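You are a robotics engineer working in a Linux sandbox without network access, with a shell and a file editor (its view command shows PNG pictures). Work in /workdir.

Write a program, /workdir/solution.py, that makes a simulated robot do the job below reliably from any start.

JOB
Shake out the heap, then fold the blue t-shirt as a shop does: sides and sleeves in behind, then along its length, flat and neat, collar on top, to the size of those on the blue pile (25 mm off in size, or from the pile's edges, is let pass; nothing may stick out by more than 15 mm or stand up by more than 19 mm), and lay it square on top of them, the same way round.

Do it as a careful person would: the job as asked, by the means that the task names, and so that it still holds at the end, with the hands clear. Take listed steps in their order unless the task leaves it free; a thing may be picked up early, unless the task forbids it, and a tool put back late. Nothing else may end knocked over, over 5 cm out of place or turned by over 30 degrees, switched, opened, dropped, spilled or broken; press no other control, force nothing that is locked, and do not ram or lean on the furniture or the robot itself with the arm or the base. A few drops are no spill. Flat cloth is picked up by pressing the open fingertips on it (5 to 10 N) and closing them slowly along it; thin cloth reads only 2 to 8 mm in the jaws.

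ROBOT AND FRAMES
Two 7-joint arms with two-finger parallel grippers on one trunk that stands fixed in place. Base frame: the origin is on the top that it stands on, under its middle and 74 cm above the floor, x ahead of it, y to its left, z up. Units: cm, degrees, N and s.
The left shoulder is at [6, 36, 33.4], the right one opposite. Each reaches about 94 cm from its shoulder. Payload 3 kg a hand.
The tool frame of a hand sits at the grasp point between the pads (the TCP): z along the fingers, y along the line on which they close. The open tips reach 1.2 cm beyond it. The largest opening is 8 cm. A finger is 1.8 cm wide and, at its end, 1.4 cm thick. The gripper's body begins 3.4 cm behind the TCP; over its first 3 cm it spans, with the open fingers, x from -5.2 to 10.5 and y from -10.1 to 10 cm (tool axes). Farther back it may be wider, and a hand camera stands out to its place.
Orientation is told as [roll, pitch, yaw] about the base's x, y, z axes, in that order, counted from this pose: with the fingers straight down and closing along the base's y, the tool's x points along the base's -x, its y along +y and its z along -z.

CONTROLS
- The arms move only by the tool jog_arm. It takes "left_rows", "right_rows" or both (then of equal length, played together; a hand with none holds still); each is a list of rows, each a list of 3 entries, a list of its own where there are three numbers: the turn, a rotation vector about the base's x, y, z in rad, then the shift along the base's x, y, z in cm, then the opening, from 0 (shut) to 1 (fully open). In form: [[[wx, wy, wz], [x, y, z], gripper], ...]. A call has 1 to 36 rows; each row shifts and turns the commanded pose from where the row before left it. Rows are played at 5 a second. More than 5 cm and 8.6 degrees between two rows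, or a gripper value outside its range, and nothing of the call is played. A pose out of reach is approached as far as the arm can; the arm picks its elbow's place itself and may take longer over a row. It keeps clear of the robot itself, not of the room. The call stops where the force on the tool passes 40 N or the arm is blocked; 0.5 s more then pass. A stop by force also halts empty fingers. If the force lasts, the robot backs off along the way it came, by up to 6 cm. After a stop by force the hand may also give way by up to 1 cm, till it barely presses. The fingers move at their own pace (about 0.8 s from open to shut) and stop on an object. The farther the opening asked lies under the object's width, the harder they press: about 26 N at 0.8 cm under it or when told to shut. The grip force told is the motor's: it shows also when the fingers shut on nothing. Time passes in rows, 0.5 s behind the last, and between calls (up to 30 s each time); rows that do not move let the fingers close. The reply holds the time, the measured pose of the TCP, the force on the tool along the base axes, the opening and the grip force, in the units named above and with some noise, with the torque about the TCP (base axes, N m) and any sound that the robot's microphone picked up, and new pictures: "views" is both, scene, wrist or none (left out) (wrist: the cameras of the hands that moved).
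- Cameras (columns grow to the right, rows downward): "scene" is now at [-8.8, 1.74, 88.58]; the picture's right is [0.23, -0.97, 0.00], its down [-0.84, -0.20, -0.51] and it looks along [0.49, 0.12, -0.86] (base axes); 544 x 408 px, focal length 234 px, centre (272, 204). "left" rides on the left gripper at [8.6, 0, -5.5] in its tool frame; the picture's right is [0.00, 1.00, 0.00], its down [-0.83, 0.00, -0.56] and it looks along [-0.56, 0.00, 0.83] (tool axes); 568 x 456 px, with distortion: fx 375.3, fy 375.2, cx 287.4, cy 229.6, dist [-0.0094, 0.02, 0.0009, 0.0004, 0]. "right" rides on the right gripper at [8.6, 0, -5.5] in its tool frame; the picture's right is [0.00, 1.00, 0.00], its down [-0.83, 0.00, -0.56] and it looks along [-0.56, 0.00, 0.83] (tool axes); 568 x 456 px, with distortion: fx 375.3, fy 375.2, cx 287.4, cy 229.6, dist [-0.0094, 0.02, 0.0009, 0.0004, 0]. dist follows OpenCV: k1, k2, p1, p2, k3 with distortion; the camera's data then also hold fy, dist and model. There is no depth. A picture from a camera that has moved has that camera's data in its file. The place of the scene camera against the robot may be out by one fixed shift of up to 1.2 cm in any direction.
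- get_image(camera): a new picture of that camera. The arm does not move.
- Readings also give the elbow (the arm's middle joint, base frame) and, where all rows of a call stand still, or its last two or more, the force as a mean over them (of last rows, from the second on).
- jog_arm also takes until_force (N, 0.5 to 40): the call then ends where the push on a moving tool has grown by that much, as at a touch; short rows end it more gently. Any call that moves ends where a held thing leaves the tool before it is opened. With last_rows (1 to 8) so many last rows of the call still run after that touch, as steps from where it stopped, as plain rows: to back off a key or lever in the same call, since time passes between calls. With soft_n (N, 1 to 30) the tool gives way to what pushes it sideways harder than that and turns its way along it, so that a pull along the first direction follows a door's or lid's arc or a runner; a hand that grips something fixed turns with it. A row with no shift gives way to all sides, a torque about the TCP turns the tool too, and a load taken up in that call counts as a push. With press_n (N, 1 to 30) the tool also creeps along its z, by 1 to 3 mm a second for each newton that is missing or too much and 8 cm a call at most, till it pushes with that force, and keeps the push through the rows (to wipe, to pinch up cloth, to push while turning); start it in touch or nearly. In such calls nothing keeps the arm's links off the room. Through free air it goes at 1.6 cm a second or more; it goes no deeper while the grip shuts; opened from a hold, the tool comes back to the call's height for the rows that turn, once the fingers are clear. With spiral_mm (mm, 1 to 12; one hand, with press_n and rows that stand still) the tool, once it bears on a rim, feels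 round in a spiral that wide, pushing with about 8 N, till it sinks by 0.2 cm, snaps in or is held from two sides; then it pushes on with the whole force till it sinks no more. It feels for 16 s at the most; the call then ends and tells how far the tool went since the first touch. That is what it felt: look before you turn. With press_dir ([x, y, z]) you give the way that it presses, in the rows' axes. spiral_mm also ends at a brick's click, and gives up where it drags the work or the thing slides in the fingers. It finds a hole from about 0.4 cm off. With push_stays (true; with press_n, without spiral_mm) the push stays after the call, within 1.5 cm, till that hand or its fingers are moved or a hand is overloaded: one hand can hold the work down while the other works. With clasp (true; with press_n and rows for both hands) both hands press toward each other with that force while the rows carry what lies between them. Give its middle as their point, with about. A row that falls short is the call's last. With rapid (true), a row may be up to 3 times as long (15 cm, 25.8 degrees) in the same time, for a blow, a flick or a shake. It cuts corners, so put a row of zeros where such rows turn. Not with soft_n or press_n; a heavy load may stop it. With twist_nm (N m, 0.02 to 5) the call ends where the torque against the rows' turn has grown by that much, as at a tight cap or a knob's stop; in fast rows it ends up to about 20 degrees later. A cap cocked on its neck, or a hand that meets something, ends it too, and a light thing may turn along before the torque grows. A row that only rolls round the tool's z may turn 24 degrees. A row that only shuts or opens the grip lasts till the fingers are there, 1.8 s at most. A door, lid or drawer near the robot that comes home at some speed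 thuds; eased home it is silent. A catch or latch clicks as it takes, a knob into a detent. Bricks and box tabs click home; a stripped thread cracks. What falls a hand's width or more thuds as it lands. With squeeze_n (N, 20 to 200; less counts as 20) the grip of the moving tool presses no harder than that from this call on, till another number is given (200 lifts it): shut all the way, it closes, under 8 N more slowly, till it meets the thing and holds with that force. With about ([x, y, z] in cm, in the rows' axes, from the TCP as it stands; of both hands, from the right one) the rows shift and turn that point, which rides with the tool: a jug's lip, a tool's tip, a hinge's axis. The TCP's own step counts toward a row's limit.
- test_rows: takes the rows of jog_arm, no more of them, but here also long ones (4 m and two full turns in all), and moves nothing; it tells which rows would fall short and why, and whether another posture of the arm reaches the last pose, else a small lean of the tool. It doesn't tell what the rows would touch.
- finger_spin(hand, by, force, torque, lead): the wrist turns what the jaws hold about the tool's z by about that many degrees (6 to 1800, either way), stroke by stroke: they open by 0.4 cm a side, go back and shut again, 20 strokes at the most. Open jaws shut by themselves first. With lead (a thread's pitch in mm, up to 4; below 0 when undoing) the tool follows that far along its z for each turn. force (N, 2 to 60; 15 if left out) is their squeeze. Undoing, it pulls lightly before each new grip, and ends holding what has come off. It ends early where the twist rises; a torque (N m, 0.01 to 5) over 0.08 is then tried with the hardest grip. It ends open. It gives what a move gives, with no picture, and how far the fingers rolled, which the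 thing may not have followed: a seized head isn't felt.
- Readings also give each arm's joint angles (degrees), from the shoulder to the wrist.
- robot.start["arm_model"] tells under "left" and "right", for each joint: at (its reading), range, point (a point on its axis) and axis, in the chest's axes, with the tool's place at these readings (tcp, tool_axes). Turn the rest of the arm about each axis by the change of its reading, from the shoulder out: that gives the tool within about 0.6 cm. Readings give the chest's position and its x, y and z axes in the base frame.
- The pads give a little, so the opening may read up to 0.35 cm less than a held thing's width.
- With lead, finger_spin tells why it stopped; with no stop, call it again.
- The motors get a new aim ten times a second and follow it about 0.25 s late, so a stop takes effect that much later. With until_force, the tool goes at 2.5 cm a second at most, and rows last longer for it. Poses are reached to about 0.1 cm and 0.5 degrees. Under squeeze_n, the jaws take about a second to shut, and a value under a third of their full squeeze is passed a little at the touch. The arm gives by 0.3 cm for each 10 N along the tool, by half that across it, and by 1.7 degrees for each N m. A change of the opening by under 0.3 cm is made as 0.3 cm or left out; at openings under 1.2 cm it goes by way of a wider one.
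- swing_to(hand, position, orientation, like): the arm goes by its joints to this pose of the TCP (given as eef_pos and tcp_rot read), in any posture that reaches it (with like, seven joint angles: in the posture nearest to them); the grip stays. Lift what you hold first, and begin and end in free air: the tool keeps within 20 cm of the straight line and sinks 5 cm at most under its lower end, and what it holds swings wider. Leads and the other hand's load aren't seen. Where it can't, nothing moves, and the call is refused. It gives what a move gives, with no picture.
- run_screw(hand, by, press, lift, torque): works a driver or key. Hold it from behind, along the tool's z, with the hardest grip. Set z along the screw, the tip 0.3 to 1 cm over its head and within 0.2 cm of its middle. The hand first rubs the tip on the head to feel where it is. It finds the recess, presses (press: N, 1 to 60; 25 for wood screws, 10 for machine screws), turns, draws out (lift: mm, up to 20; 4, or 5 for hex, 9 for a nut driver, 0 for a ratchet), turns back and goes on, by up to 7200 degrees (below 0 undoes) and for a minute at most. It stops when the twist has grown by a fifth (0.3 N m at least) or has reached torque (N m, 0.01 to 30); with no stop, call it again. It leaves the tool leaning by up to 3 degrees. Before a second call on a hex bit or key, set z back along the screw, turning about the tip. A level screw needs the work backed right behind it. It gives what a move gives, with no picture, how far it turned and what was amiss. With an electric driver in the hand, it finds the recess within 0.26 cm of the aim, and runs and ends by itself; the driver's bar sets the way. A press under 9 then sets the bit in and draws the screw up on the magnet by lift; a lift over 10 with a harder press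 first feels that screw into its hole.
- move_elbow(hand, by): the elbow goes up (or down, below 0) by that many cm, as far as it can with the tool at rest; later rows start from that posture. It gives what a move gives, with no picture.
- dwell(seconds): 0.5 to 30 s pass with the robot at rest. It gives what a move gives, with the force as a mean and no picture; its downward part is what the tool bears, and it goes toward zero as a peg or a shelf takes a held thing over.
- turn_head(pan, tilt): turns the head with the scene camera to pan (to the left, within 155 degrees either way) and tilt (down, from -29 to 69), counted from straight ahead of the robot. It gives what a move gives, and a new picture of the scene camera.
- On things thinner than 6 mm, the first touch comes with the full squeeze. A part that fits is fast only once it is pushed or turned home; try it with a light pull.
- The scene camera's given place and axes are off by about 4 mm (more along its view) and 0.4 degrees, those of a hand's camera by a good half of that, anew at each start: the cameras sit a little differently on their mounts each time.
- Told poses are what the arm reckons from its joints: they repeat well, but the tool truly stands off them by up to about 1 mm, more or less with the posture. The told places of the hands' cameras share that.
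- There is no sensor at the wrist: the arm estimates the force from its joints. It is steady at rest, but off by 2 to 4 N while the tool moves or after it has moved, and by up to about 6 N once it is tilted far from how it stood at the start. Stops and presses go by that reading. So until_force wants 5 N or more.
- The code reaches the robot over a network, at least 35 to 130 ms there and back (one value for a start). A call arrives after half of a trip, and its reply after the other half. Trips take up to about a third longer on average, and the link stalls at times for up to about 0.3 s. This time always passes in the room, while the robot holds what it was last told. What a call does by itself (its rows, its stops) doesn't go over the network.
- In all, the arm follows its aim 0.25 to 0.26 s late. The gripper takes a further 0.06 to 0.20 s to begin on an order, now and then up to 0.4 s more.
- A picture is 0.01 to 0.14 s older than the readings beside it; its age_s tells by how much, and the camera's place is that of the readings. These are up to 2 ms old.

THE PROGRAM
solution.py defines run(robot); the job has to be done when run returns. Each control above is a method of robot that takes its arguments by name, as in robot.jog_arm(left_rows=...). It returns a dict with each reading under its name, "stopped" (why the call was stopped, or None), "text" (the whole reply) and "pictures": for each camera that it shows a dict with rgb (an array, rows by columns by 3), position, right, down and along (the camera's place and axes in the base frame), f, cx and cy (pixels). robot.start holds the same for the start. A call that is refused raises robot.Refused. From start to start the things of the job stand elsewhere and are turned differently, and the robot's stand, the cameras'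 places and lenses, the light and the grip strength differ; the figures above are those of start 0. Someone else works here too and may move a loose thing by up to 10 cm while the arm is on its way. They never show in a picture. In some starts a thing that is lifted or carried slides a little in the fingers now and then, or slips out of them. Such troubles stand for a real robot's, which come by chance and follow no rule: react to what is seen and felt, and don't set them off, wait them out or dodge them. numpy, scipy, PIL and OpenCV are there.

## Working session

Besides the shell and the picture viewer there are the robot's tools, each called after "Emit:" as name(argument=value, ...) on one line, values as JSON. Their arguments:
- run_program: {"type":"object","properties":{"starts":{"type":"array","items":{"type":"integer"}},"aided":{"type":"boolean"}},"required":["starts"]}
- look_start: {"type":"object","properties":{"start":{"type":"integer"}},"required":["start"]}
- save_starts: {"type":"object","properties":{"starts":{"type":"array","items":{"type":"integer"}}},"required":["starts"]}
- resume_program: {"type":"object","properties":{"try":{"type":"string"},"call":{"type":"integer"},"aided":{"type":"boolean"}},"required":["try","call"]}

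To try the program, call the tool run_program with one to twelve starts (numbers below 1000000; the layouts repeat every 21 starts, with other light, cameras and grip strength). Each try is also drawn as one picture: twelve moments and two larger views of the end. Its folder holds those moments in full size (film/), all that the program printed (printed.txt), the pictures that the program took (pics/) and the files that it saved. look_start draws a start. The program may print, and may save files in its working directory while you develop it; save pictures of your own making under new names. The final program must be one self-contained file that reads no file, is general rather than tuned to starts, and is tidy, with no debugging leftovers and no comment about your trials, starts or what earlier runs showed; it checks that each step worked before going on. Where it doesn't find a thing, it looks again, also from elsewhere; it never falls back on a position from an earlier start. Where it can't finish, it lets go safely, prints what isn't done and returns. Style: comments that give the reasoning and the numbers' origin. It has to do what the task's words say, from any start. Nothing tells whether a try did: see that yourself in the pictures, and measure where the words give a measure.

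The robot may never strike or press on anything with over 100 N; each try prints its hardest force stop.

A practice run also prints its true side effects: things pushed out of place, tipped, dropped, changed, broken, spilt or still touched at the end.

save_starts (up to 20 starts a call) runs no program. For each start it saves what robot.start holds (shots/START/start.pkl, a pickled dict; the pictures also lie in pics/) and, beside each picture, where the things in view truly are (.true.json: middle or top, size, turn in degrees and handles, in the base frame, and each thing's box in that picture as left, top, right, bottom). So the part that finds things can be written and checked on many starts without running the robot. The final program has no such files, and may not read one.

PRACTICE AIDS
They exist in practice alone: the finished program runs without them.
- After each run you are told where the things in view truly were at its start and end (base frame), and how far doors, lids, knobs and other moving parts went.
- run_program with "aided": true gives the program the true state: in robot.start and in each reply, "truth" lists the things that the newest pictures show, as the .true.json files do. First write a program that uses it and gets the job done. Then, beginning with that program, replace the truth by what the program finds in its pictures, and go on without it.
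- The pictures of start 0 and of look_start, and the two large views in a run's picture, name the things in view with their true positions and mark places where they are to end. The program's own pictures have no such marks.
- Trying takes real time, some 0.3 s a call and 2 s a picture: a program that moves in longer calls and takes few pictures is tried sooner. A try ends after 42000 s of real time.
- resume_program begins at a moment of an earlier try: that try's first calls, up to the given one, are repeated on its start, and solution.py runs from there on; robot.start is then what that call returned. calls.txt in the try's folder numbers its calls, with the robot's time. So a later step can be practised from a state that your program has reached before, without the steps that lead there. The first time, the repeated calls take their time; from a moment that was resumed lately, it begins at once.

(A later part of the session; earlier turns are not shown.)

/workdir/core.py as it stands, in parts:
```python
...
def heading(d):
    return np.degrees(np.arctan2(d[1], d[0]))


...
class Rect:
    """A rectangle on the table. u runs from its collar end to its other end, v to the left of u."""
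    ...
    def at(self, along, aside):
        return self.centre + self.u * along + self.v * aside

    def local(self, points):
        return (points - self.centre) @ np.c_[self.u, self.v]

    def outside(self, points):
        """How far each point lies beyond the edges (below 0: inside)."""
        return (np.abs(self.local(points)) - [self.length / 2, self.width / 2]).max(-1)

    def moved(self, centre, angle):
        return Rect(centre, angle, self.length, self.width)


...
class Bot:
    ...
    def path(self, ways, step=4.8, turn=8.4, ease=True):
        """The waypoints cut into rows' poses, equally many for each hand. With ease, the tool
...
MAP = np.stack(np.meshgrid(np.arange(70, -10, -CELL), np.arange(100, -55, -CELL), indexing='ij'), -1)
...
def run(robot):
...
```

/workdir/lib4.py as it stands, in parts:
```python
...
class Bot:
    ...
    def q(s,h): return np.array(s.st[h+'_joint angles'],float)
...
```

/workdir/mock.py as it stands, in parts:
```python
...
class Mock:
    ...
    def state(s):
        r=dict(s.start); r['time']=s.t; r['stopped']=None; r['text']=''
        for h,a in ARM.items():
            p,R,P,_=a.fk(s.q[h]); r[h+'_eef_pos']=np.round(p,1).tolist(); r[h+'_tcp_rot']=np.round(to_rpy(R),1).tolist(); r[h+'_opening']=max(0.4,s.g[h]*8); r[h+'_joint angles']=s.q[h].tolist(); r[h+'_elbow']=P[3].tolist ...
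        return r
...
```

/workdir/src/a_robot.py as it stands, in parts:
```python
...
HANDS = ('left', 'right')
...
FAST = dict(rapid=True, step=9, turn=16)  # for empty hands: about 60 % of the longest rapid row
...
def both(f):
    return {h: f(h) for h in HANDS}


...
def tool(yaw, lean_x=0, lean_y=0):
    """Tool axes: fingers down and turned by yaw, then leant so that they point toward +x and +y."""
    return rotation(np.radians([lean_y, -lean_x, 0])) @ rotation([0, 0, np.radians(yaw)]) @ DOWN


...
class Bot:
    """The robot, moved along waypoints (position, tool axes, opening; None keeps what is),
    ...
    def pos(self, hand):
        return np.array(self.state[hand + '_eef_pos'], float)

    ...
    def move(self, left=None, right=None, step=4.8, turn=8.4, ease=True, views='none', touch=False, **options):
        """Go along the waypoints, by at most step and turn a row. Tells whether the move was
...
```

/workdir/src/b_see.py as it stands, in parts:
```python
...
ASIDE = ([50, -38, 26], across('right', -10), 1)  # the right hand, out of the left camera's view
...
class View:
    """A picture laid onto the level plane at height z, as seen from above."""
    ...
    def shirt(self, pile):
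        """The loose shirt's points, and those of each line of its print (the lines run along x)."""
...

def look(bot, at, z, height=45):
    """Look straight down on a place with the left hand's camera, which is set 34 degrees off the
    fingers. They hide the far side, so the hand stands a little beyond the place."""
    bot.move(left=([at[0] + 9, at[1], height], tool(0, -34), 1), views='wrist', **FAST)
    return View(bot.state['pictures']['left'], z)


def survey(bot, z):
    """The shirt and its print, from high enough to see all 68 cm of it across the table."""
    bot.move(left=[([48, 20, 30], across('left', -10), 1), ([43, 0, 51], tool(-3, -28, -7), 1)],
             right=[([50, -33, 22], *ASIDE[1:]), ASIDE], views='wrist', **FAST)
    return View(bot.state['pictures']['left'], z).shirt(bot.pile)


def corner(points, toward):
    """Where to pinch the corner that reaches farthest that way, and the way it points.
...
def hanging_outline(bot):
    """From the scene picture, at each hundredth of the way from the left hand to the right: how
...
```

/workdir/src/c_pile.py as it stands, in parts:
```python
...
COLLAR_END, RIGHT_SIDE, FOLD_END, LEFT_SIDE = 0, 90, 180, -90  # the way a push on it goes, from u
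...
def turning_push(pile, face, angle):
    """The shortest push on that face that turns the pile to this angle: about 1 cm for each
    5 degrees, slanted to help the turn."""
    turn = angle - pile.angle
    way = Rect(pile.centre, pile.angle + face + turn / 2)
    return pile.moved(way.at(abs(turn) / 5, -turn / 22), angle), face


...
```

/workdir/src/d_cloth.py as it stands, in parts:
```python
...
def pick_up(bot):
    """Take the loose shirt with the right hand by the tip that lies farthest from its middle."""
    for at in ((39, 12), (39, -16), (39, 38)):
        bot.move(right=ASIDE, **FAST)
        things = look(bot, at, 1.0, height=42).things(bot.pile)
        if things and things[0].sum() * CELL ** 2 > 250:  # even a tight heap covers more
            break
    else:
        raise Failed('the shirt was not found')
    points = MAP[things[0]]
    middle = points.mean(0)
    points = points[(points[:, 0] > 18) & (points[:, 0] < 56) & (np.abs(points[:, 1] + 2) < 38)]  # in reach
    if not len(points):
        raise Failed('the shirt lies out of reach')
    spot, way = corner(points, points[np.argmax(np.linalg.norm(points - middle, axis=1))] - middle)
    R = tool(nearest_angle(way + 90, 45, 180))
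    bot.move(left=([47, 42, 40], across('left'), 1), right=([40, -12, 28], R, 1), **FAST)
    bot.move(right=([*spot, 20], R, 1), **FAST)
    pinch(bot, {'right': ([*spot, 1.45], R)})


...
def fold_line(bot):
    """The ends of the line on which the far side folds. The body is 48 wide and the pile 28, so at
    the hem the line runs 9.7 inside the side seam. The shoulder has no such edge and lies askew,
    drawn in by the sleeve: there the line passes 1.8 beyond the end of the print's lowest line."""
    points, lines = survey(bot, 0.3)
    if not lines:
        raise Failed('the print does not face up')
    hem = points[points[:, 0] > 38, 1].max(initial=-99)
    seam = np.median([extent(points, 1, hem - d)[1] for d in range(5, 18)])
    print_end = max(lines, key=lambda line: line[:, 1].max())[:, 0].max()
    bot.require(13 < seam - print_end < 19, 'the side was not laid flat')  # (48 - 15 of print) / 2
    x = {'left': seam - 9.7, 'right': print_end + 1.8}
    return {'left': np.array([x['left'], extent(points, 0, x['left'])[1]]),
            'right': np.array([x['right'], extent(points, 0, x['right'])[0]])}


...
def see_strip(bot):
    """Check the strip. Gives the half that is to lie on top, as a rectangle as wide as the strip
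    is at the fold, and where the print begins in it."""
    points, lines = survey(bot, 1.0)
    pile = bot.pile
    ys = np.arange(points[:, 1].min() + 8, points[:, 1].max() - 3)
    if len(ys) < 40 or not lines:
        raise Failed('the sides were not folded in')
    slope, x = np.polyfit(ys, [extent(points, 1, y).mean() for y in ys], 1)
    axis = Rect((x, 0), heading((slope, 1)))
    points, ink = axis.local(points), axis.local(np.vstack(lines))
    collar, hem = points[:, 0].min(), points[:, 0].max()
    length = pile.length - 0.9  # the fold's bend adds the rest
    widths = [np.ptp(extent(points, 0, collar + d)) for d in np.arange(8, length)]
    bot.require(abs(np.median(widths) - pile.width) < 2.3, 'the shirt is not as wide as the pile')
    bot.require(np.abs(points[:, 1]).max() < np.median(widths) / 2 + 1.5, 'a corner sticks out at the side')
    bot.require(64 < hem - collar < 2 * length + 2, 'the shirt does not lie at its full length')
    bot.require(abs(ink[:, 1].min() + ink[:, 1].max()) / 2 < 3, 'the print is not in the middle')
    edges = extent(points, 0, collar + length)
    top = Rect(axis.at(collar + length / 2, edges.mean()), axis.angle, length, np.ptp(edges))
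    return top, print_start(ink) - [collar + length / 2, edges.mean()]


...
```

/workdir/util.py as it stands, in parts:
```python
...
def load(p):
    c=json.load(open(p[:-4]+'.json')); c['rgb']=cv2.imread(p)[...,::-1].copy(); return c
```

```bash
cd /workdir && cat > t/dry.py <<'EOF'
import sys,time,pickle,copy; sys.path.insert(0,'/workdir')
import numpy as np, core, cv2
from core import *
from mock import Mock
np.set_printoptions(precision=1,suppress=True,linewidth=200)
Rect.__repr__=lambda s:'Rect(%.1f %.1f a=%.1f %.1fx%.1f)'%(*s.centre,s.angle,s.length,s.width)
W={'shirt':None,'ink':None,'pile':None,'hangs':[]}
def disc(c,r): return np.linalg.norm(MAP-c,axis=2)<r
def box(r): return r.outside(MAP)<0
def spike(a,b,w=8):
    a,b=np.array(a,float),np.array(b,float); r=Rect(a,heading(b-a)); q=r.local(MAP); L=np.linalg.norm(b-a)
    return (q[...,0]>0)&(np.abs(q[...,1])<w*(1-q[...,0]/L))
def fake(picture,points):
    p=W['pile']; cloth=box(p); ink=box(Rect(p.at(8,0),p.angle,13,15))
    if W['shirt'] is not None: cloth=cloth|W['shirt']
    if W['ink'] is not None: ink=ink|W['ink']
    return cloth,ink
core.cloth_and_ink=fake
def before(name,f):
    g=getattr(core,name)
    def w(bot,*a,**k):
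        if not QUIET: print('==',name,a if name in('push','take_lowest','change_corner') else '')
        m.stage=name; f(bot,*a,**k); return g(bot,*a,**k)
    setattr(core,name,w)
def after(name,f):
    g=getattr(core,name)
    def w(bot,*a,**k):
        r=g(bot,*a,**k); f(bot,*a,**k); return r
    setattr(core,name,w)
def S(shirt,ink=None): W['shirt'],W['ink']=shirt,ink
before('pick_up',lambda b:S(disc((43,10),9)|spike((43,10),TIP)))
before('take_lowest',lambda b,h:S(spike((46,-25),(47,3)) if h=='right' else spike((46,10),(48,-20))))
before('change_corner',lambda b,h,t,d,y:S(disc((40,0),12)|spike((40,0),(17,10) if h=='right' and t[1]>0 else (24,-9) if h=='right' else (31,13) if t[1]>0 else (28,-14))))
before('hold_up',lambda b:W.update(now=W['hangs'].pop(0)))
before('lay_face_up',lambda b:0)
before('fold_sides',lambda b:S(box(Rect((38,-6),90,58,30)),box(Rect((30,-10),90,2.5,14))))
before('see_strip',lambda b:S(box(Rect((40,-8),90,68,27)),box(Rect((40,-16),90,13,15))))
before('fold_length',lambda b,t:0)
before('see_packet',lambda b,t:S(box(Rect((40,-25.3),90,33.5,27))))
before('draw_onto_pile',lambda b,p:0)
before('check_stack',lambda b,p:S(None))
before('clear_pile',lambda b:0)
before('push',lambda b,g,f:0)
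def pushed(b,g,f):
    p=b.pile; W['pile']=p.moved(p.centre+RNG.normal(0,NOISE,2),p.angle+RNG.normal(0,3*NOISE)); print('   push',f,'->',W['pile'])
after('push',pushed)
H={'diagonal':(18,[5,15,23,49,49,49,49,47,45,36],0),'sleeves':(15,[6,40,55,54,53,52,51,50,49,50],.04),'sleeves-':(15,[6,40,55,54,53,52,51,50,49,50],0),'side':(3,[40,41,43,46,47,49,52,67,64,54],.04),'side-':(3,[40,41,43,46,47,49,52,67,64,54],0),'other':(3,[60]*10,0),'left':(3,[54,64,67,52,49,47,46,43,41,40],0)}
def outline(bot):
    s,d,i=H[W['now']]; return np.full(101,s),np.interp(np.arange(101),np.arange(5,100,10),d),i
core.hanging_outline=outline
class M(Mock):
    def jog_arm(s,**k):
        import io,contextlib
        f=io.StringIO()
        with contextlib.redirect_stdout(f): r=Mock.jog_arm(s,**k)
        for l in f.getvalue().splitlines(): print(s.stage if QUIET else '',l)
        return r
def go(home,hangs,shot=0,tip=(29,17),quiet=True,noise=0,seed=0):
    global m,QUIET,TIP,NOISE,RNG
    QUIET,TIP,NOISE,RNG=quiet,tip,noise,np.random.default_rng(seed)
    W.update(pile=Rect(*home,35.2,27.5),hangs=list(hangs),shirt=None,ink=None)
    m=M(pickle.load(open('/workdir/shots/%d/start.pkl'%shot,'rb')),quiet); m.stage='start'
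    t=time.process_time(); core.run(m); print('  home',home,'end',W['pile'],'t=%.0f cpu=%.0f'%(m.t,time.process_time()-t))
if __name__=='__main__':
    go(((35.1,51.9),1.7),['diagonal','side'],quiet=False)
EOF
python3 t/dry.py 2>&1 | cut -c1-170
```

```text
    t=1 left [44. 52. 45.] q [  0  -5 -16 105 -11 112 -17] min x 7 min y 26 q4 123 
== pick_up 
    t=3 right [ 50. -38.  26.] q [  8  -8 -10 137  -2  61 -91] min x 5 min y -38 q4 137 
    t=5 left [48. 12. 42.] q [ 19   7   5  96  13 109  25] min x 10 min y 16 q4 108 
    t=6 left [47. 42. 40.] q [ 12 -27 -17 135  -8  72 -91] min x -1 min y 19 q4 135 
    t=6 right [ 40. -12.  28.] q [ 21 -19  14 147   6  52 -36] min x 2 min y -37 q4 148 
    t=8 right [32. 16. 20.] q [ 33  17  32 120 -12  46   5] min x 5 min y -33 q4 144 
    t=10 right [32. 16.  8.] q [ 38  30  25 121 -23  34  13] min x 19 min y -22 q4 121 
    t=11 right [32. 16.  1.] q [ 42  39  20 118 -28  28  16] min x 23 min y -18 q4 120 
    t=12 right [32. 16.  1.] q [ 42  39  20 118 -28  28  16] min x 24 min y -17 q4 118 
== take_lowest ('right',)
    t=13 left [47. 33. 36.] q [ 16 -26 -11 140  -5  65 -82] min x -1 min y 34 q4 140 
    t=13 right [46. 10. 80.] q [ 20  -7  19  82  49  57 -60] min x 5 min y -33 q4 123 
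    t=15 right [46. 10. 80.] q [ 19  -7  19  82  50  57 -60] min x 5 min y -33 q4 103 
    t=18 left [46. 18. 30.] q [ 22 -14   5 138  -9  60 -58] min x 1 min y 19 q4 141 
    t=18 right [ 46. -38.  40.] q [ -1 -21  -5 129   7  83 -97] min x -0 min y -41 q4 129 
    t=21 left [47. -1.  8.] q [ 31  25  11 127 -10  29 -44] min x 10 min y 6 q4 138 
    t=22 left [47. -1.  1.] q [ 33  35   8 124 -13  22 -42] min x 24 min y 6 q4 126 
    t=24 left [47. -1.  1.] q [ 33  35   8 124 -13  22 -42] min x 26 min y 6 q4 124 
== hold_up 
    t=24 left [47. 22. 60.] q [  2 -14   5  95  23 108 -78] min x 4 min y 8 q4 135 
    t=24 right [ 47. -28.  70.] q [  3  -7  -4  72  24 122 -80] min x 2 min y -40 q4 125 
    t=27 left [47. 24. 60.] q [  1 -14   3  95  23 109 -81] min x 6 min y 31 q4 95 
    t=27 right [ 47. -30.  70.] q [  2  -7  -6  71  23 123 -83] min x 10 min y -39 q4 72 
    t=29 left [47. 29. 60.] q [ -1 -14   0  95  21 111 -85] min x 6 min y 34 q4 95 
    t=29 right [ 47. -29.  60.] q [  3 -14  -3  95  20 111 -85] min x 6 min y -38 q4 95 
    t=30 left [47. 33. 60.] q [ -2 -14  -3  94  19 113 -90] min x 6 min y 36 q4 95 
    t=30 right [ 47. -33.  60.] q [  1 -14  -6  94  19 113 -89] min x 6 min y -40 q4 95 
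    t=32 left [47. 33. 60.] q [ -2 -14  -3  94  19 113 -90] min x 4 min y 36 q4 115 
    t=32 right [ 47. -33.  60.] q [  1 -14  -6  94  19 113 -89] min x 4 min y -40 q4 115 
== change_corner ('right', [-1, 0.6], np.float64(49.0), 0)
    t=34 left [50. 32. 25.] q [ -1  -4   3 134  11  65 -95] min x -6 min y 35 q4 135 
    t=34 right [ 50. -32.  25.] q [  3  -4  -1 134  11  65 -95] min x -6 min y -40 q4 135 
    t=38 right [36. -0. 32.] q [ 21   2  27 116   5  86 -33] min x 7 min y -36 q4 134 
    t=40 right [20.  8.  8.] q [ 41  18  28 143 -21  23  17] min x 11 min y -29 q4 143 
    t=41 right [20.  8.  1.] q [ 49  29  17 139 -33  15  27] min x 17 min y -20 q4 142 
    t=42 right [20.  8.  1.] q [ 49  29  17 139 -33  15  27] min x 19 min y -17 q4 139 
== hold_up 
    t=43 left [47. 19. 60.] q [  4 -13   6  94  24 106 -75] min x 5 min y 28 q4 132 
    t=43 right [ 47. -25.  70.] q [  9  -7  -5  72  24 120 -76] min x -5 min y -37 q4 154 
    t=46 left [47. 24. 60.] q [  2 -14   2  95  22 109 -81] min x 6 min y 29 q4 95 
    t=46 right [ 47. -30.  70.] q [  6  -7  -9  71  23 123 -82] min x 10 min y -39 q4 72 
    t=49 left [47. 24. 60.] q [  2 -14   2  95  22 109 -80] min x 4 min y 32 q4 116 
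    t=49 right [ 47. -30.  70.] q [  7  -7 -10  71  23 123 -82] min x 4 min y -39 q4 100 
== lay_face_up 
    t=51 left [48. 24.  3.] q [  2  28  11 130   0  47 -77] min x -7 min y 26 q4 158 
    t=51 right [ 58. -30.   3.] q [  8  37  -2 111   4  57 -88] min x -7 min y -39 q4 147 
    t=56 left [51. 24. 15.] q [  1  15  12 125   3  64 -78] min x 22 min y 26 q4 130 
    t=56 right [ 61. -30.  15.] q [  8  28  -3 105   4  72 -87] min x 28 min y -33 q4 111 
== fold_sides 
    t=58 left [43. -0. 51.] q [  8   5  28  87  21 107  36] min x 8 min y 8 q4 132 
    t=58 right [ 50. -38.  26.] q [  5  -8  -7 137  -2  61 -91] min x 10 min y -38 q4 139 
    t=60 left [43. 21. 22.] q [  6 -16  16 154   6  42 -73] min x 4 min y 10 q4 154 
    t=60 right [ 39. -33.  22.] q [  7 -28  -3 164  -2  48 -84] min x -1 min y -37 q4 164 
    t=62 left [43. 21.  8.] q [  4   9  16 155  -8  16 -62] min x 11 min y 24 q4 156 
    t=62 right [ 39. -33.   8.] q [ -2   2  10 161 -41  31 -44] min x 7 min y -35 q4 163 
    t=63 left [43. 21.  1.] q [ 12  23   5 152 -21   6 -53] min x 21 min y 26 q4 154 
    t=63 right [ 39. -33.   1.] q [  0  18   4 156 -71  22 -17] min x 19 min y -36 q4 160 
    t=64 left [43. 21.  1.] q [ 12  23   5 152 -21   6 -53] min x 25 min y 26 q4 152 
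    t=64 right [ 39. -33.   1.] q [  0  18   4 156 -71  22 -17] min x 24 min y -36 q4 156 
    t=65 left [48. 20. 52.] q [ -9 -18  24 107   8  94 -76] min x 2 min y 22 q4 154 
    t=65 right [ 48. -34.  52.] q [ -4 -20   5 111   2  94 -89] min x 0 min y -36 q4 163 
    t=67 left [48. 25. 52.] q [-11 -20  20 109   7  94 -82] min x 3 min y 23 q4 109 
    t=67 right [ 48. -39.  52.] q [ -6 -20   2 111   0  94 -94] min x 3 min y -38 q4 112 
    t=70 left [52. 25.  2.] q [ -8  37  19 117  -7  58 -74] min x -6 min y 26 q4 158 
    t=70 right [ 52. -39.   2.] q [ -5  34   2 119  -3  57 -90] min x -6 min y -39 q4 161 
    t=74 left [57. 25. 14.] q [ -9  29  21 107  -4  75 -75] min x 28 min y 27 q4 117 
    t=74 right [ 57. -39.  14.] q [ -5  26   3 109  -2  75 -91] min x 27 min y -39 q4 119 
== see_strip 
    t=76 left [43. -0. 51.] q [ -4   6  41  87  19 106  37] min x 8 min y 8 q4 132 
    t=76 right [ 50. -38.  26.] q [ -5  -8   3 137   0  61 -93] min x 10 min y -38 q4 139 
== fold_length 
    t=78 left [28.  7. 24.] q [  24  -29   33  160   16   44 -138] min x -4 min y 8 q4 160 
    t=78 right [ 52. -22.  24.] q [   5    6   11  123    5   71 -166] min x 10 min y -37 q4 136 
    t=81 left [28. -7. 16.] q [  13    9   50  140  -21   33 -101] min x 4 min y 1 q4 152 
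    t=81 right [52. -8. 16.] q [  14   21   16  115    4   61 -153] min x 20 min y -32 q4 121 
   swing left [  62    6    1  141   -9   31 -110]
    t=84 left [28. -7.  8.] q [  63   17    0  141  -12   21 -106] min x 14 min y 1 q4 141 
    t=84 right [52. -8.  9.] q [  14   30   15  116    3   53 -153] min x 27 min y -28 q4 116 
    t=85 left [28. -7.  1.] q [  65   29   -3  138  -15   12 -103] min x 15 min y 1 q4 140 
    t=85 right [52. -8.  2.] q [  16   39   14  114    1   46 -153] min x 29 min y -28 q4 115 
    t=86 left [28. -7.  1.] q [  65   29   -3  138  -15   12 -103] min x 16 min y 1 q4 138 
    t=86 right [52. -8.  2.] q [  16   39   14  114    1   46 -153] min x 30 min y -27 q4 114 
    t=87 left [ 28. -29.  24.] q [  58   21   14  116    2   13 -113] min x 14 min y -12 q4 140 
    t=87 right [ 52. -30.  24.] q [  -1    4    9  126    2   71 -174] min x 16 min y -35 q4 126 
    t=89 left [ 28. -10.   3.] q [  58   29    5  142   -5   -6 -114] min x 11 min y -10 q4 143 
    t=89 right [ 52. -10.   3.] q [  16   39   15  109  -14   59 -140] min x 17 min y -34 q4 124 
    t=91 left [28. -9. 15.] q [  46    7   18  148    1   10 -118] min x 12 min y 3 q4 148 
    t=91 right [52. -9. 15.] q [  15   26   18  109  -10   71 -142] min x 26 min y -28 q4 109 
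    t=93 left [28.  5. 23.] q [  41  -27   17  166   27   27 -146] min x -1 min y 9 q4 166 
    t=93 right [ 52. -23.  23.] q [   5   10   14  120  -10   75 -156] min x 19 min y -33 q4 120 
    t=94 left [48. 30. 40.] q [-15 -19  20 126   7  82 -28] min x -5 min y 16 q4 162 
    t=94 right [ 50. -38.  26.] q [ -6  -8   3 137   0  61 -93] min x 10 min y -38 q4 137 
== see_packet 
    t=96 left [ 49. -13.  45.] q [10 28 43 72  6 92 47] min x 6 min y -2 q4 119 
    t=98 left [44. 52. 45.] q [-35  -5  17 105  -9 112 -19] min x 9 min y 5 q4 109 
== push (Rect(44.0 22.0 a=18.0 35.2x27.5), -90)
    t=100 left [32. 70. 17.] q [-57  13  -4 127  20  75  17] min x 9 min y 37 q4 131 
    t=102 left [32. 70.  9.] q [-57  22  -3 127  22  66  14] min x 15 min y 51 q4 127 
    t=103 left [32. 70.  2.] q [-57  33  -3 125  24  59  11] min x 17 min y 53 q4 127 
    t=105 left [36. 36.  2.] q [-43  20  30 159  88  28   5] min x 18 min y 41 q4 159 
    t=111 left [43. 39. 17.] q [-46 -10  29 157  61  51  40] min x 10 min y 34 q4 166 
   push -90 -> Rect(44.0 22.0 a=18.0 35.2x27.5)
    t=113 left [53. 22. 45.] q [-28  14  48  86   1 116  22] min x 6 min y 25 q4 155 
== push (Rect(34.7 32.9 a=88.0 35.2x27.5), 90)
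   swing left [ 11  10   2  86   8 117  15]
    t=116 left [58.  7. 17.] q [ 27  38  12  88 -27  89 -27] min x 20 min y -0 q4 96 
    t=118 left [58.  7.  9.] q [ 27  45  11  88 -29  82 -24] min x 29 min y 0 q4 88 
    t=119 left [58.  7.  2.] q [ 28  53  10  85 -30  78 -22] min x 31 min y 0 q4 88 
    t=122 left [51. 41.  2.] q [ -3  37  -1 115  -4  65  -6] min x 32 min y 2 q4 115 
    t=127 left [54. 41. 17.] q [ -3  24  -1 109  -3  85  -7] min x 26 min y 37 q4 110 
   push 90 -> Rect(34.7 32.9 a=88.0 35.2x27.5)
    t=129 left [44. 33. 45.] q [  1 -10   2 110   2 113   3] min x 9 min y 33 q4 115 
== push (Rect(40.1 17.8 a=90.0 35.2x27.5), 180)
    t=130 left [31. 55. 17.] q [-24  -6 -25 152  22  66  22] min x 1 min y 36 q4 153 
    t=132 left [31. 55.  9.] q [-23   9 -24 151  33  57  11] min x 12 min y 42 q4 152 
    t=133 left [31. 55.  2.] q [-25  23 -20 147  44  51   1] min x 17 min y 44 q4 151 
    t=136 left [34. 37.  2.] q [-12  17  -2 160  72  39   3] min x 22 min y 40 q4 160 
    t=139 left [43. 41. 17.] q [-13  -4  -8 151  43  57  36] min x 12 min y 38 q4 164 
   push 180 -> Rect(38.2 17.9 a=90.0 35.2x27.5)
    t=141 left [47. 18. 45.] q [  7   2  11  97  11 113  20] min x 6 min y 21 q4 150 
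== see_packet 
    t=143 left [ 49. -13.  45.] q [24 24 23 72 16 93 42] min x 16 min y -2 q4 94 
== draw_onto_pile 
    t=144 left [52.  3. 24.] q [   0   17   36  113   -3   63 -143] min x 21 min y -1 q4 113 
    t=144 right [ 28. -25.  24.] q [  20  -32    8  162    2   74 -156] min x -4 min y -38 q4 162 
    t=147 left [ 52. -11.  16.] q [  16   40   34   93  -14   62 -128] min x 26 min y -4 q4 105 
    t=147 right [ 28. -11.  16.] q [  26  -16   25  163    5   38 -134] min x -1 min y -37 q4 164 
    t=148 left [ 52. -11.   9.] q [  18   46   31   93  -17   55 -127] min x 31 min y -4 q4 93 
    t=148 right [ 28. -11.   9.] q [  24    1   23  163    8   24 -140] min x 12 min y -30 q4 163 
    t=149 left [ 52. -11.   2.] q [  20   54   28   91  -20   50 -127] min x 32 min y -4 q4 93 
    t=149 right [ 28. -11.   2.] q [  31   18   13  162   -7    4 -130] min x 16 min y -28 q4 163 
    t=150 left [ 52. -11.   2.] q [  20   54   28   91  -20   50 -127] min x 33 min y -4 q4 91 
    t=150 right [ 28. -11.   2.] q [  31   18   13  162   -7    4 -130] min x 20 min y -26 q4 162 
    t=151 left [50. -2. 17.] q [   5   28   37  111  -10   56 -134] min x 26 min y -3 q4 111 
    t=151 right [26. -2. 17.] q [  55  -10    5  159   -7   29 -113] min x 7 min y -33 q4 163 
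    t=152 left [50. 32.  8.] q [ -15   19   23  136  -30   45 -147] min x 18 min y 7 q4 136 
    t=152 right [26. 32.  8.] q [ 66  42   8 102 -15  21 -96] min x 8 min y -31 q4 154 
    t=156 left [50. 33. 20.] q [ -19    2   27  136  -17   57 -161] min x 15 min y 30 q4 137 
    t=156 right [26. 33. 20.] q [ 63  31  12 100 -12  33 -99] min x 15 min y -14 q4 102 
    t=157 left [50. 47. 28.] q [ -27   -7   19  133  -16   64 -180] min x 11 min y 35 q4 136 
    t=157 right [26. 19. 28.] q [  54    3   16  128   -1   33 -109] min x 10 min y -27 q4 128 
    t=158 left [48. 30. 40.] q [-35 -23  37 125  13  84 -34] min x 4 min y 29 q4 133 
    t=158 right [ 50. -38.  26.] q [ 13  -8 -15 137  -3  61 -90] min x 4 min y -38 q4 150 
== check_stack 
    t=161 left [47. 18. 45.] q [-35   2  55  98  10 113  21] min x 7 min y 21 q4 117 
== push (Rect(45.1 59.9 a=88.0 35.2x27.5), 0)
   swing left [ 19   1   0  98  11 113  20]
    t=164 left [36. -4. 17.] q [ 42  24  20 111 -25  83 -18] min x 12 min y -10 q4 118 
    t=166 left [36. -4.  9.] q [ 43  33  18 111 -28  75 -14] min x 20 min y -10 q4 111 
    t=167 left [36. -4.  2.] q [ 44  42  16 108 -31  70 -11] min x 22 min y -10 q4 111 
    t=169 left [42. 41.  2.] q [ 16  22 -14 150 -75  34 -18] min x 23 min y -9 q4 150 
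    t=176 left [43. 37. 17.] q [ 19  -7  -8 155 -52  52 -43] min x 10 min y 30 q4 156 
   push 0 -> Rect(45.1 59.9 a=88.0 35.2x27.5)
    t=177 left [54. 60. 45.] q [  0  20 -27  75  -7 117 -29] min x 8 min y 34 q4 151 
== push (Rect(35.6 44.9 a=1.7 35.2x27.5), 180)
    t=179 left [53. 81. 17.] q [-32  54 -32  66  43 102  21] min x 24 min y 41 q4 85 
    t=181 left [53. 81.  9.] q [-32  61 -30  66  45  96  19] min x 30 min y 56 q4 67 
    t=182 left [53. 81.  2.] q [-34  68 -28  62  46  92  18] min x 30 min y 56 q4 66 
    t=185 left [55. 39.  2.] q [ 17  45 -22 105  15  72 -13] min x 31 min y 31 q4 105 
    t=192 left [58. 39. 17.] q [ 19  33 -25  98  10  90 -11] min x 29 min y 31 q4 99 
   push 180 -> Rect(35.6 44.9 a=1.7 35.2x27.5)
    t=194 left [45. 45. 45.] q [ 23  -8 -31 107  -8 114  -7] min x 10 min y 33 q4 109 
== push (Rect(35.1 51.9 a=1.7 35.2x27.5), 90)
    t=195 left [37. 27. 17.] q [ 45  -9 -13 156 -38  62 -31] min x 3 min y 20 q4 156 
    t=197 left [37. 27.  9.] q [ 44   6 -14 155 -42  49 -24] min x 12 min y 20 q4 156 
    t=198 left [37. 27.  2.] q [ 44  21 -15 151 -46  39 -18] min x 16 min y 20 q4 155 
    t=200 left [36. 36.  2.] q [ 39  20 -26 157 -62  32 -15] min x 21 min y 22 q4 157 
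    t=202 left [43. 33. 17.] q [ 41  -4 -23 151 -45  58 -38] min x 12 min y 25 q4 160 
   push 90 -> Rect(35.1 51.9 a=1.7 35.2x27.5)
    t=204 left [44. 52. 45.] q [ 22  -6 -37 105 -12 113 -15] min x 5 min y 29 q4 150 
The shirt lies folded on the pile.
  home ((35.1, 51.9), 1.7) end Rect(35.1 51.9 a=1.7 35.2x27.5) t=206 cpu=3
```

```bash
cd /workdir && python3 - <<'EOF'
import re
def sub(f,a,b):
    s=open(f).read(); assert s.count(a)==1,(f,a,s.count(a)); open(f,'w').write(s.replace(a,b))
sub('src/b_see.py','''    """The shirt and its print, from high enough to see all 68 cm of it across the table."""''','''    """Look down from high enough to see all 68 cm of the shirt lying across the table."""''')
sub('src/b_see.py',"""    return View(bot.state['pictures']['left'], z).shirt(bot.pile)


def corner""","""    return View(bot.state['pictures']['left'], z)


def corner""")
sub('src/d_cloth.py',"""    for at in ((39, 12), (39, -16), (39, 38)):
        bot.move(right=ASIDE, **FAST)
        things = look(bot, at, 1.0, height=42).things(bot.pile)
""","""    for elsewhere in (None, (39, 35), (30, -15)):
        things = (look(bot, elsewhere, 1.0) if elsewhere else survey(bot, 1.0)).things(bot.pile)
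""")
sub('src/d_cloth.py',"survey(bot, 0.3)","survey(bot, 0.3).shirt(bot.pile)")
sub('src/d_cloth.py',"points, lines = survey(bot, 1.0)","points, lines = survey(bot, 1.0).shirt(bot.pile)")
sub('src/b_see.py',"def look(bot, at, z, height=45):","def look(bot, at, z):")
sub('src/b_see.py',"at[1], height]","at[1], 45]")
EOF
cat > mk <<'EOF'
#!/bin/bash
cd /workdir; cat src/a_robot.py src/b_see.py src/c_pile.py src/d_cloth.py > core.py; cat core.py "$@" > solution.py
EOF
chmod +x mk; ./mk
cat > t/dry2.py <<'EOF'
from dry import *
import json,glob
homes=[((35.1,59.6),.7),((34.9,62),4.4),((34.4,57.2),2.9),((35.1,51.9),1.7),((33.4,56.4),-5.6),((33.4,59.5),7),((32.3,59.7),14),((32.4,61.6),8.9),((35.1,48.8),0),((32.4,62.4),-12.5),((32,48),-12),((35.5,63),14.5),((32,48),14)]
seqs=[['diagonal','side'],['sleeves','diagonal','side'],['sleeves-','diagonal','side'],['other','left','side-','diagonal','side'],['other','other','diagonal','side']]
for i,h in enumerate(homes):
    print('#',i,h,seqs[i%5]); go(h,seqs[i%5],shot=i,tip=[(29,17),(53,3),(50,25),(40,-8)][i%4],noise=0.8,seed=i)
EOF
cd t && python3 dry2.py 2>&1 | cut -c1-190
```

```text
# 0 ((35.1, 59.6), 0.7) ['diagonal', 'side']
   push -90 -> Rect(44.1 21.9 a=19.5 35.2x27.5)
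   push 90 -> Rect(35.0 32.1 a=88.9 35.2x27.5)
   push 180 -> Rect(39.4 18.6 a=88.3 35.2x27.5)
   push 0 -> Rect(44.1 59.5 a=88.1 35.2x27.5)
   push 180 -> Rect(32.6 44.3 a=-2.1 35.2x27.5)
   push 90 -> Rect(34.5 59.2 a=0.1 35.2x27.5)
The shirt lies folded on the pile.
  home ((35.1, 59.6), 0.7) end Rect(34.5 59.2 a=0.1 35.2x27.5) t=209 cpu=3
# 1 ((34.9, 62), 4.4) ['sleeves', 'diagonal', 'side']
   push -90 -> Rect(44.3 22.7 a=18.8 35.2x27.5)
   push 90 -> Rect(34.0 34.2 a=89.1 35.2x27.5)
   push 180 -> Rect(37.6 18.3 a=90.9 35.2x27.5)
   push 0 -> Rect(45.2 60.0 a=89.3 35.2x27.5)
   push 180 -> Rect(35.9 44.8 a=3.4 35.2x27.5)
   push 90 -> Rect(35.5 62.0 a=3.9 35.2x27.5)
The shirt lies folded on the pile.
  home ((34.9, 62), 4.4) end Rect(35.5 62.0 a=3.9 35.2x27.5) t=227 cpu=4
# 2 ((34.4, 57.2), 2.9) ['sleeves-', 'diagonal', 'side']
   push -90 -> Rect(44.2 21.6 a=17.0 35.2x27.5)
   push 90 -> Rect(32.9 34.2 a=90.7 35.2x27.5)
   push 180 -> Rect(36.9 18.4 a=90.7 35.2x27.5)
   push 0 -> Rect(44.0 60.8 a=87.3 35.2x27.5)
   push 180 -> Rect(34.5 45.5 a=4.0 35.2x27.5)
   push 90 -> Rect(34.3 57.6 a=1.4 35.2x27.5)
The shirt lies folded on the pile.
  home ((34.4, 57.2), 2.9) end Rect(34.3 57.6 a=1.4 35.2x27.5) t=235 cpu=4
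# 3 ((35.1, 51.9), 1.7) ['other', 'left', 'side-', 'diagonal', 'side']
   push -90 -> Rect(45.6 20.0 a=19.0 35.2x27.5)
   push 90 -> Rect(35.9 30.3 a=87.5 35.2x27.5)
   push 180 -> Rect(37.1 17.7 a=87.9 35.2x27.5)
   push 0 -> Rect(47.8 60.1 a=87.2 35.2x27.5)
   push 180 -> Rect(38.1 44.9 a=-0.8 35.2x27.5)
   push 90 -> Rect(35.9 52.3 a=1.1 35.2x27.5)
The shirt lies folded on the pile.
  home ((35.1, 51.9), 1.7) end Rect(35.9 52.3 a=1.1 35.2x27.5) t=252 cpu=4
# 4 ((33.4, 56.4), -5.6) ['other', 'other', 'diagonal', 'side']
   push -90 -> Rect(43.5 21.9 a=22.0 35.2x27.5)
   push 90 -> Rect(34.9 30.5 a=88.0 35.2x27.5)
   push 180 -> Rect(37.3 18.0 a=86.1 35.2x27.5)
   push 0 -> Rect(43.6 60.2 a=91.8 35.2x27.5)
   push 180 -> Rect(32.6 44.0 a=-9.2 35.2x27.5)
   push 90 -> Rect(35.2 54.9 a=-3.0 35.2x27.5)
   push 180 -> Rect(33.1 54.7 a=-7.2 35.2x27.5)
   push 90 -> Rect(32.9 56.7 a=-5.9 35.2x27.5)
The shirt lies folded on the pile.
  home ((33.4, 56.4), -5.6) end Rect(32.9 56.7 a=-5.9 35.2x27.5) t=271 cpu=4
# 5 ((33.4, 59.5), 7) ['diagonal', 'side']
   push -90 -> Rect(43.4 20.9 a=17.4 35.2x27.5)
   push 90 -> Rect(34.4 32.9 a=88.3 35.2x27.5)
   push 180 -> Rect(37.5 17.3 a=91.8 35.2x27.5)
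   push 0 -> Rect(44.7 60.2 a=85.0 35.2x27.5)
   push 180 -> Rect(35.6 47.8 a=7.3 35.2x27.5)
   push 90 -> Rect(32.0 59.5 a=4.0 35.2x27.5)
The shirt lies folded on the pile.
  home ((33.4, 59.5), 7) end Rect(32.0 59.5 a=4.0 35.2x27.5) t=211 cpu=3
# 6 ((32.3, 59.7), 14) ['sleeves', 'diagonal', 'side']
   push -90 -> Rect(44.8 23.4 a=11.9 35.2x27.4)
   push 90 -> Rect(35.3 36.7 a=91.2 35.2x27.4)
   push 180 -> Rect(40.6 19.0 a=90.7 35.2x27.4)
   push 0 -> Rect(42.7 60.1 a=85.4 35.2x27.4)
   push 180 -> Rect(35.2 47.5 a=12.6 35.2x27.4)
   push 90 -> Rect(33.3 60.7 a=18.4 35.2x27.4)
The shirt lies folded on the pile.
  home ((32.3, 59.7), 14) end Rect(33.3 60.7 a=18.4 35.2x27.4) t=232 cpu=4
# 7 ((32.4, 61.6), 8.9) ['sleeves-', 'diagonal', 'side']
   push -90 -> Rect(44.0 22.2 a=17.3 35.2x27.5)
   push 90 -> Rect(34.0 33.0 a=85.6 35.2x27.5)
   push 180 -> Rect(37.2 19.0 a=88.8 35.2x27.5)
   push 0 -> Rect(41.9 60.4 a=88.9 35.2x27.5)
   push 180 -> Rect(34.2 45.2 a=8.8 35.2x27.5)
   push 90 -> Rect(33.0 60.5 a=7.8 35.2x27.5)
The shirt lies folded on the pile.
  home ((32.4, 61.6), 8.9) end Rect(33.0 60.5 a=7.8 35.2x27.5) t=234 cpu=4
# 8 ((35.1, 48.8), 0) ['other', 'left', 'side-', 'diagonal', 'side']
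   push -90 -> Rect(42.6 20.9 a=14.7 34.8x27.2)
   push 90 -> Rect(32.9 30.8 a=87.5 34.8x27.2)
   push 180 -> Rect(35.2 18.4 a=92.3 34.8x27.2)
draw_onto_pile    t=198 left [47. 33.  8.] q [ -18   15   24  143  -30   42 -146] min x 15 min y 7 q4 143 GAP 2.1 7 1 
draw_onto_pile    t=198 right [22. 32.  8.] q [ 60  42  16 103 -27  22 -87] min x 6 min y -32 q4 157 GAP 2.1 7 1 
draw_onto_pile    t=201 left [47. 34. 20.] q [ -21   -4   29  143  -13   56 -162] min x 12 min y 31 q4 144 GAP 1.6 7 1 
draw_onto_pile    t=201 right [22. 33. 20.] q [ 56  31  23 103 -21  34 -92] min x 16 min y -15 q4 103 GAP 1.6 7 1 
   push 0 -> Rect(45.8 57.4 a=87.9 34.8x27.2)
   push 180 -> Rect(36.6 43.5 a=-1.6 34.8x27.2)
   push 90 -> Rect(35.8 48.8 a=3.5 34.8x27.2)
The shirt lies folded on the pile.
  home ((35.1, 48.8), 0) end Rect(35.8 48.8 a=3.5 34.8x27.2) t=252 cpu=4
# 9 ((32.4, 62.4), -12.5) ['other', 'other', 'diagonal', 'side']
   push -90 -> Rect(43.4 22.2 a=14.0 35.2x27.5)
   push 90 -> Rect(34.5 35.1 a=86.9 35.2x27.5)
   push 180 -> Rect(38.6 18.1 a=89.1 35.2x27.5)
   push 0 -> Rect(41.7 58.4 a=91.4 35.2x27.5)
   push 180 -> Rect(28.6 43.5 a=-10.8 35.2x27.5)
push    t=239 left [43. 44. 17.] q [ 54 -18 -56 159 -76  53 -46] min x 4 min y 28 q4 174 SHORT 7.3 
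   push 90 -> Rect(32.6 61.9 a=-9.4 35.2x27.5)
The shirt lies folded on the pile.
  home ((32.4, 62.4), -12.5) end Rect(32.6 61.9 a=-9.4 35.2x27.5) t=245 cpu=4
# 10 ((32, 48), -12) ['diagonal', 'side']
push    t=115 left [43. 38. 17.] q [-48 -11  33 158  63  51  40] min x 9 min y 33 q4 174 SHORT 3.3 
   push -90 -> Rect(39.1 21.2 a=16.1 35.2x27.5)
   push 90 -> Rect(30.1 32.4 a=88.3 35.2x27.5)
   push 180 -> Rect(34.2 18.6 a=91.1 35.2x27.5)
draw_onto_pile    t=159 left [46. 33.  8.] q [ -15   14   22  144  -29   41 -147] min x 14 min y 7 q4 145 GAP 1.1 7 1 
draw_onto_pile    t=159 right [22. 32.  8.] q [ 59  44  19 102 -32  23 -82] min x 5 min y -32 q4 157 GAP 1.1 7 1 
draw_onto_pile    t=162 left [46. 34. 20.] q [ -18   -5   25  145  -13   55 -163] min x 11 min y 31 q4 146 GAP 0.7 7 1 
draw_onto_pile    t=162 right [22. 33. 20.] q [ 54  33  26 101 -25  35 -88] min x 17 min y -15 q4 102 GAP 0.7 7 1 
   push 0 -> Rect(41.6 55.4 a=86.0 35.2x27.5)
   push 180 -> Rect(28.4 40.0 a=-14.3 35.2x27.5)
push    t=211 left [43. 30. 17.] q [ 45  -6 -22 153 -51  54 -41] min x 9 min y 23 q4 174 SHORT 1.5 
   push 90 -> Rect(31.1 48.2 a=-16.4 35.2x27.5)
The shirt lies folded on the pile.
  home ((32, 48), -12) end Rect(31.1 48.2 a=-16.4 35.2x27.5) t=216 cpu=4
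# 11 ((35.5, 63), 14.5) ['sleeves', 'diagonal', 'side']
   push -90 -> Rect(44.0 23.1 a=20.9 35.2x27.5)
   push 90 -> Rect(34.4 33.1 a=86.7 35.2x27.5)
   push 180 -> Rect(38.2 17.9 a=91.8 35.2x27.5)
   push 0 -> Rect(44.1 61.3 a=87.8 35.2x27.5)
   push 180 -> Rect(38.0 47.7 a=13.6 35.2x27.5)
   push 90 -> Rect(36.0 63.7 a=14.0 35.2x27.5)
The shirt lies folded on the pile.
  home ((35.5, 63), 14.5) end Rect(36.0 63.7 a=14.0 35.2x27.5) t=227 cpu=4
# 12 ((32, 48), 14) ['sleeves-', 'diagonal', 'side']
   push -90 -> Rect(44.0 22.8 a=19.8 35.2x27.4)
   push 90 -> Rect(35.4 34.7 a=85.1 35.2x27.4)
   push 180 -> Rect(38.3 16.8 a=89.7 35.2x27.4)
   push 0 -> Rect(42.8 56.0 a=89.2 35.2x27.4)
   push 180 -> Rect(34.6 42.1 a=11.9 35.2x27.4)
   push 90 -> Rect(33.4 48.7 a=16.3 35.2x27.4)
   push 180 -> Rect(32.0 48.5 a=15.6 35.2x27.4)
The shirt lies folded on the pile.
  home ((32, 48), 14) end Rect(32.0 48.5 a=15.6 35.2x27.4) t=237 cpu=4
```

```bash
cd /workdir && cat > t/sub.py <<'EOF'
def sub(f,a,b):
    f='/workdir/src/'+{'a':'a_robot.py','b':'b_see.py','c':'c_pile.py','d':'d_cloth.py'}.get(f,f)
    s=open(f).read(); assert s.count(a)==1,(f,a,s.count(a)); open(f,'w').write(s.replace(a,b))
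EOF
cd t && python3 - <<'EOF'
from sub import sub
sub('c',"""    away[-1][0][0] = max(away[-1][0][0], 43)  # nearer to the shoulder the elbow would fold up
""","""    for (p, _, _), x in zip(away, (0, 38, 43)):  # rising nearer to the shoulder would fold the arm up
        p[0] = max(p[0], x)
""")
sub('c',"pile.centre[1] > 28:","pile.centre[1] > 30:")
sub('c',"pile.moved((44, 22), 18)","pile.moved((45, 24), 18)")
sub('c',"""    # Turning back takes it 10 cm toward the robot and 15 cm to the right.
    staging = home.moved((home.centre[0] + 10, min(home.centre[1] + 8, 60)), 88)
""","""    # The turn is to end about 7 cm to the right of home, since the last push aims best over such
    # a way; past y = 60 the hand could not get behind the pile for it.
    x, y = home.centre + [0.5, -7] - turning_push(home.moved((0, 0), 88), FOLD_END, home.angle)[0].centre
    staging = home.moved((x, min(y, 60)), 88)
""")
EOF
cd .. && cat > src/shim.py <<'EOF'


# ================================================================ development only
import time as _time
_LOG = open('log.txt', 'w')
np.set_printoptions(precision=1, suppress=True, linewidth=200)
def log(*a): print(*a, file=_LOG, flush=True)
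_print = print
def print(*a): _print(*a); log('PRINT', *a)
Rect.__repr__ = lambda s: 'Rect(%.1f %.1f a=%.1f %.1fx%.1f)' % (*s.centre, s.angle, s.length, s.width)
_call = Bot.call
FILM = True
def _logged(s, name, **k):
    if FILM and name == 'jog_arm' and k.get('views', 'none') == 'none' and (0 in s.grip.values()): k['views'] = 'scene'
    t = _time.time(); s.n = getattr(s, 'n', 0) + 1
    try: st = _call(s, name, **k)
    except Failed as e: log(s.n, name, 'REFUSED', e); raise
    log(s.n, name, 't=%.1f real=%.0f' % (st['time'], _time.time() - t), *[x for h in HANDS for x in (h[0].upper(), st[h + '_eef_pos'], np.round(st[h + '_tcp_rot']).astype(int).tolist(), st[h + '_opening'], 'F', st[h + '_wrist_force'], 'E', np.round(st[h + '_elbow']).astype(int).tolist())], st.get('stopped') or '')
    for t in st.get('truth') or []:
        if 'own_corners' in t: log('   truth', t['own_corners'], t['neck'], t['lies_open'], t['top_z'])
    return st
Bot.call = _logged
def things(b): return [(t['name'][:5], t['centre'], t['yaw']) for t in b.state.get('truth') or [] if 'own_corners' not in t]
def cloth(b): return ([t for t in b.state.get('truth') or [] if 'own_corners' in t] or [None])[0]
def held(b):
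    t = cloth(b)
    if t is None: return ''
    d = both(lambda h: np.linalg.norm(np.array(t['own_corners']) - b.pos(h), axis=1))
    return {h: (int(d[h].argmin()), float(d[h].min().round(1))) for h in HANDS}
def stereo(b, c, name):
    for dy in (-7, 7):
        b.move(left=([c[0] + 9, c[1] + dy, 40], tool(0, -34), 1), views='wrist', **FAST); log('STEREO', name, b.n)
def _wrap(name, after=None):
    f = globals()[name]
    def g(b, *a, **k):
        log('==', name, *a)
        r = f(b, *a, **k)
        x = after(b, r, *a) if after else ''
        if after or r is not None: _print('%3d t=%.0f' % (b.n, b.state['time']), name, '' if r is None else r, x or ''); log('-->', name, r, x)
        return r
    globals()[name] = g
top_z = lambda b: 'top_z %s' % (cloth(b) or {}).get('top_z')
_wrap('find_pile', lambda b, r: things(b))
_wrap('see_pile', lambda b, r, z: (b.pile, things(b)))
_wrap('hold_up', lambda b, r: (held(b), np.median(hanging_outline(b)[0][35:66]), hanging_outline(b)[1][5::10].astype(int), 'span %.1f' % (b.pos('left')[1] - b.pos('right')[1])))
_wrap('pinch', lambda b, r, t, *a: [(h, b.pos(h), b.state[h + '_opening'], b.state[h + '_wrist_force'][2]) for h in t])
_wrap('see_strip', lambda b, r: (top_z(b), STEREO and stereo(b, (38, -18), 'strip')))
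_wrap('see_packet', lambda b, r, t: top_z(b))
_wrap('check_stack', lambda b, r, p: (top_z(b), STEREO and stereo(b, b.pile.centre, 'stack')))
_wrap('return_pile', lambda b, r, z: (top_z(b), STEREO and stereo(b, b.pile.centre, 'end')))
for _n in ('pick_up', 'take_lowest', 'change_corner', 'lay_face_up', 'fold_line', 'fold_sides', 'fold_length', 'fetch_pile', 'draw_onto_pile', 'clear_pile', 'withdraw', 'push'): _wrap(_n)
_require = Bot.require
def _soft(s, ok, flaw):
    if not ok: print('FLAW', flaw)
    if not any(w in flaw for w in LENIENT): _require(s, ok, flaw)
Bot.require = _soft
STEREO = True
LENIENT = ('as wide', 'middle', 'over the pile', 'square', 'cleanly')
ATTEMPTS = 2
EOF
./mk src/shim.py && cd t && python3 dry2.py 2>&1 | grep -v "^   push\|^The shirt lies" | cut -c1-190; cd ..; python3 - <<'EOF'
import json
for k in range(20):
    T=json.load(open('/workdir/shots/%d/pics/000_scene.true.json'%k))
    T=T if isinstance(T,list) else T.get('things',T)
    print(k,[(t['name'][:14],t.get('centre'),t.get('yaw')) for t in T])
EOF
```

```text
# 0 ((35.1, 59.6), 0.7) ['diagonal', 'side']
  home ((35.1, 59.6), 0.7) end Rect(34.5 59.2 a=0.1 35.2x27.5) t=210 cpu=4
# 1 ((34.9, 62), 4.4) ['sleeves', 'diagonal', 'side']
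  home ((34.9, 62), 4.4) end Rect(35.5 62.0 a=3.9 35.2x27.5) t=228 cpu=4
# 2 ((34.4, 57.2), 2.9) ['sleeves-', 'diagonal', 'side']
  home ((34.4, 57.2), 2.9) end Rect(34.3 57.6 a=1.4 35.2x27.5) t=234 cpu=4
# 3 ((35.1, 51.9), 1.7) ['other', 'left', 'side-', 'diagonal', 'side']
  home ((35.1, 51.9), 1.7) end Rect(35.8 52.3 a=1.1 35.2x27.5) t=252 cpu=4
# 4 ((33.4, 56.4), -5.6) ['other', 'other', 'diagonal', 'side']
push    t=254 left [32. 36. 17.] q [ 32 -29 -16 174 -55  58 -39] min x -5 min y 30 q4 174 SHORT 0.3 
  home ((33.4, 56.4), -5.6) end Rect(32.9 56.7 a=-5.9 35.2x27.5) t=264 cpu=4
# 5 ((33.4, 59.5), 7) ['diagonal', 'side']
  home ((33.4, 59.5), 7) end Rect(32.0 59.5 a=4.0 35.2x27.5) t=212 cpu=4
# 6 ((32.3, 59.7), 14) ['sleeves', 'diagonal', 'side']
  home ((32.3, 59.7), 14) end Rect(33.3 60.7 a=18.4 35.2x27.4) t=232 cpu=4
# 7 ((32.4, 61.6), 8.9) ['sleeves-', 'diagonal', 'side']
  home ((32.4, 61.6), 8.9) end Rect(33.0 60.5 a=7.8 35.2x27.5) t=229 cpu=4
# 8 ((35.1, 48.8), 0) ['other', 'left', 'side-', 'diagonal', 'side']
  home ((35.1, 48.8), 0) end Rect(34.5 48.6 a=0.9 34.8x27.2) t=261 cpu=4
# 9 ((32.4, 62.4), -12.5) ['other', 'other', 'diagonal', 'side']
  home ((32.4, 62.4), -12.5) end Rect(32.6 61.9 a=-9.4 35.2x27.5) t=242 cpu=4
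# 10 ((32, 48), -12) ['diagonal', 'side']
draw_onto_pile    t=161 left [46. 33.  8.] q [   1   13    6  145  -23   39 -151] min x 14 min y 7 q4 145 GAP 0.9 7 1 
draw_onto_pile    t=161 right [21. 32.  8.] q [ 59  44  19 102 -32  23 -82] min x 5 min y -32 q4 157 GAP 0.9 7 1 
draw_onto_pile    t=165 left [46. 34. 20.] q [   0   -5    8  145  -15   56 -161] min x 11 min y 31 q4 146 GAP 0.5 7 1 
draw_onto_pile    t=165 right [21. 33. 20.] q [ 54  33  26 101 -25  35 -87] min x 17 min y -15 q4 102 GAP 0.5 7 1 
  home ((32, 48), -12) end Rect(31.1 48.2 a=-16.4 35.2x27.5) t=219 cpu=3
# 11 ((35.5, 63), 14.5) ['sleeves', 'diagonal', 'side']
  home ((35.5, 63), 14.5) end Rect(35.5 63.5 a=14.0 35.2x27.5) t=224 cpu=4
# 12 ((32, 48), 14) ['sleeves-', 'diagonal', 'side']
  home ((32, 48), 14) end Rect(33.3 48.7 a=16.3 35.2x27.4) t=228 cpu=4
0 [('blue t-shirt', [43.8, 10.8, 4.4], None)]
1 [('blue t-shirt', [39.2, 9.2, 4.4], None)]
2 [('blue t-shirt', [43.8, 10.8, 4.4], None)]
3 [('blue t-shirt', [43.8, 10.8, 4.4], None)]
4 [('blue t-shirt', [43.8, 10.8, 4.4], None)]
5 [('blue t-shirt', [43.8, 10.8, 4.4], None)]
6 [('blue t-shirt', [39.2, 9.2, 4.4], None)]
7 [('blue t-shirt', [43.8, 10.8, 4.4], None)]
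8 [('blue t-shirt', [43.8, 10.8, 4.4], None)]
9 [('blue t-shirt', [39.2, 9.2, 4.4], None)]
10 [('blue t-shirt', [43.8, 10.8, 4.4], None)]
11 [('blue t-shirt', [43.8, 10.8, 4.4], None)]
12 [('blue t-shirt', [43.8, 10.8, 4.4], None)]
13 [('blue t-shirt', [39.2, 9.2, 4.4], None)]
14 [('blue t-shirt', [43.8, 10.8, 4.4], None)]
15 [('blue t-shirt', [43.8, 10.8, 4.4], None)]
16 [('blue t-shirt', [43.8, 10.8, 4.4], None)]
17 [('blue t-shirt', [43.8, 10.8, 4.4], None)]
18 [('blue t-shirt', [39.2, 9.2, 4.4], None)]
19 [('blue t-shirt', [43.8, 10.8, 4.4], None)]
```

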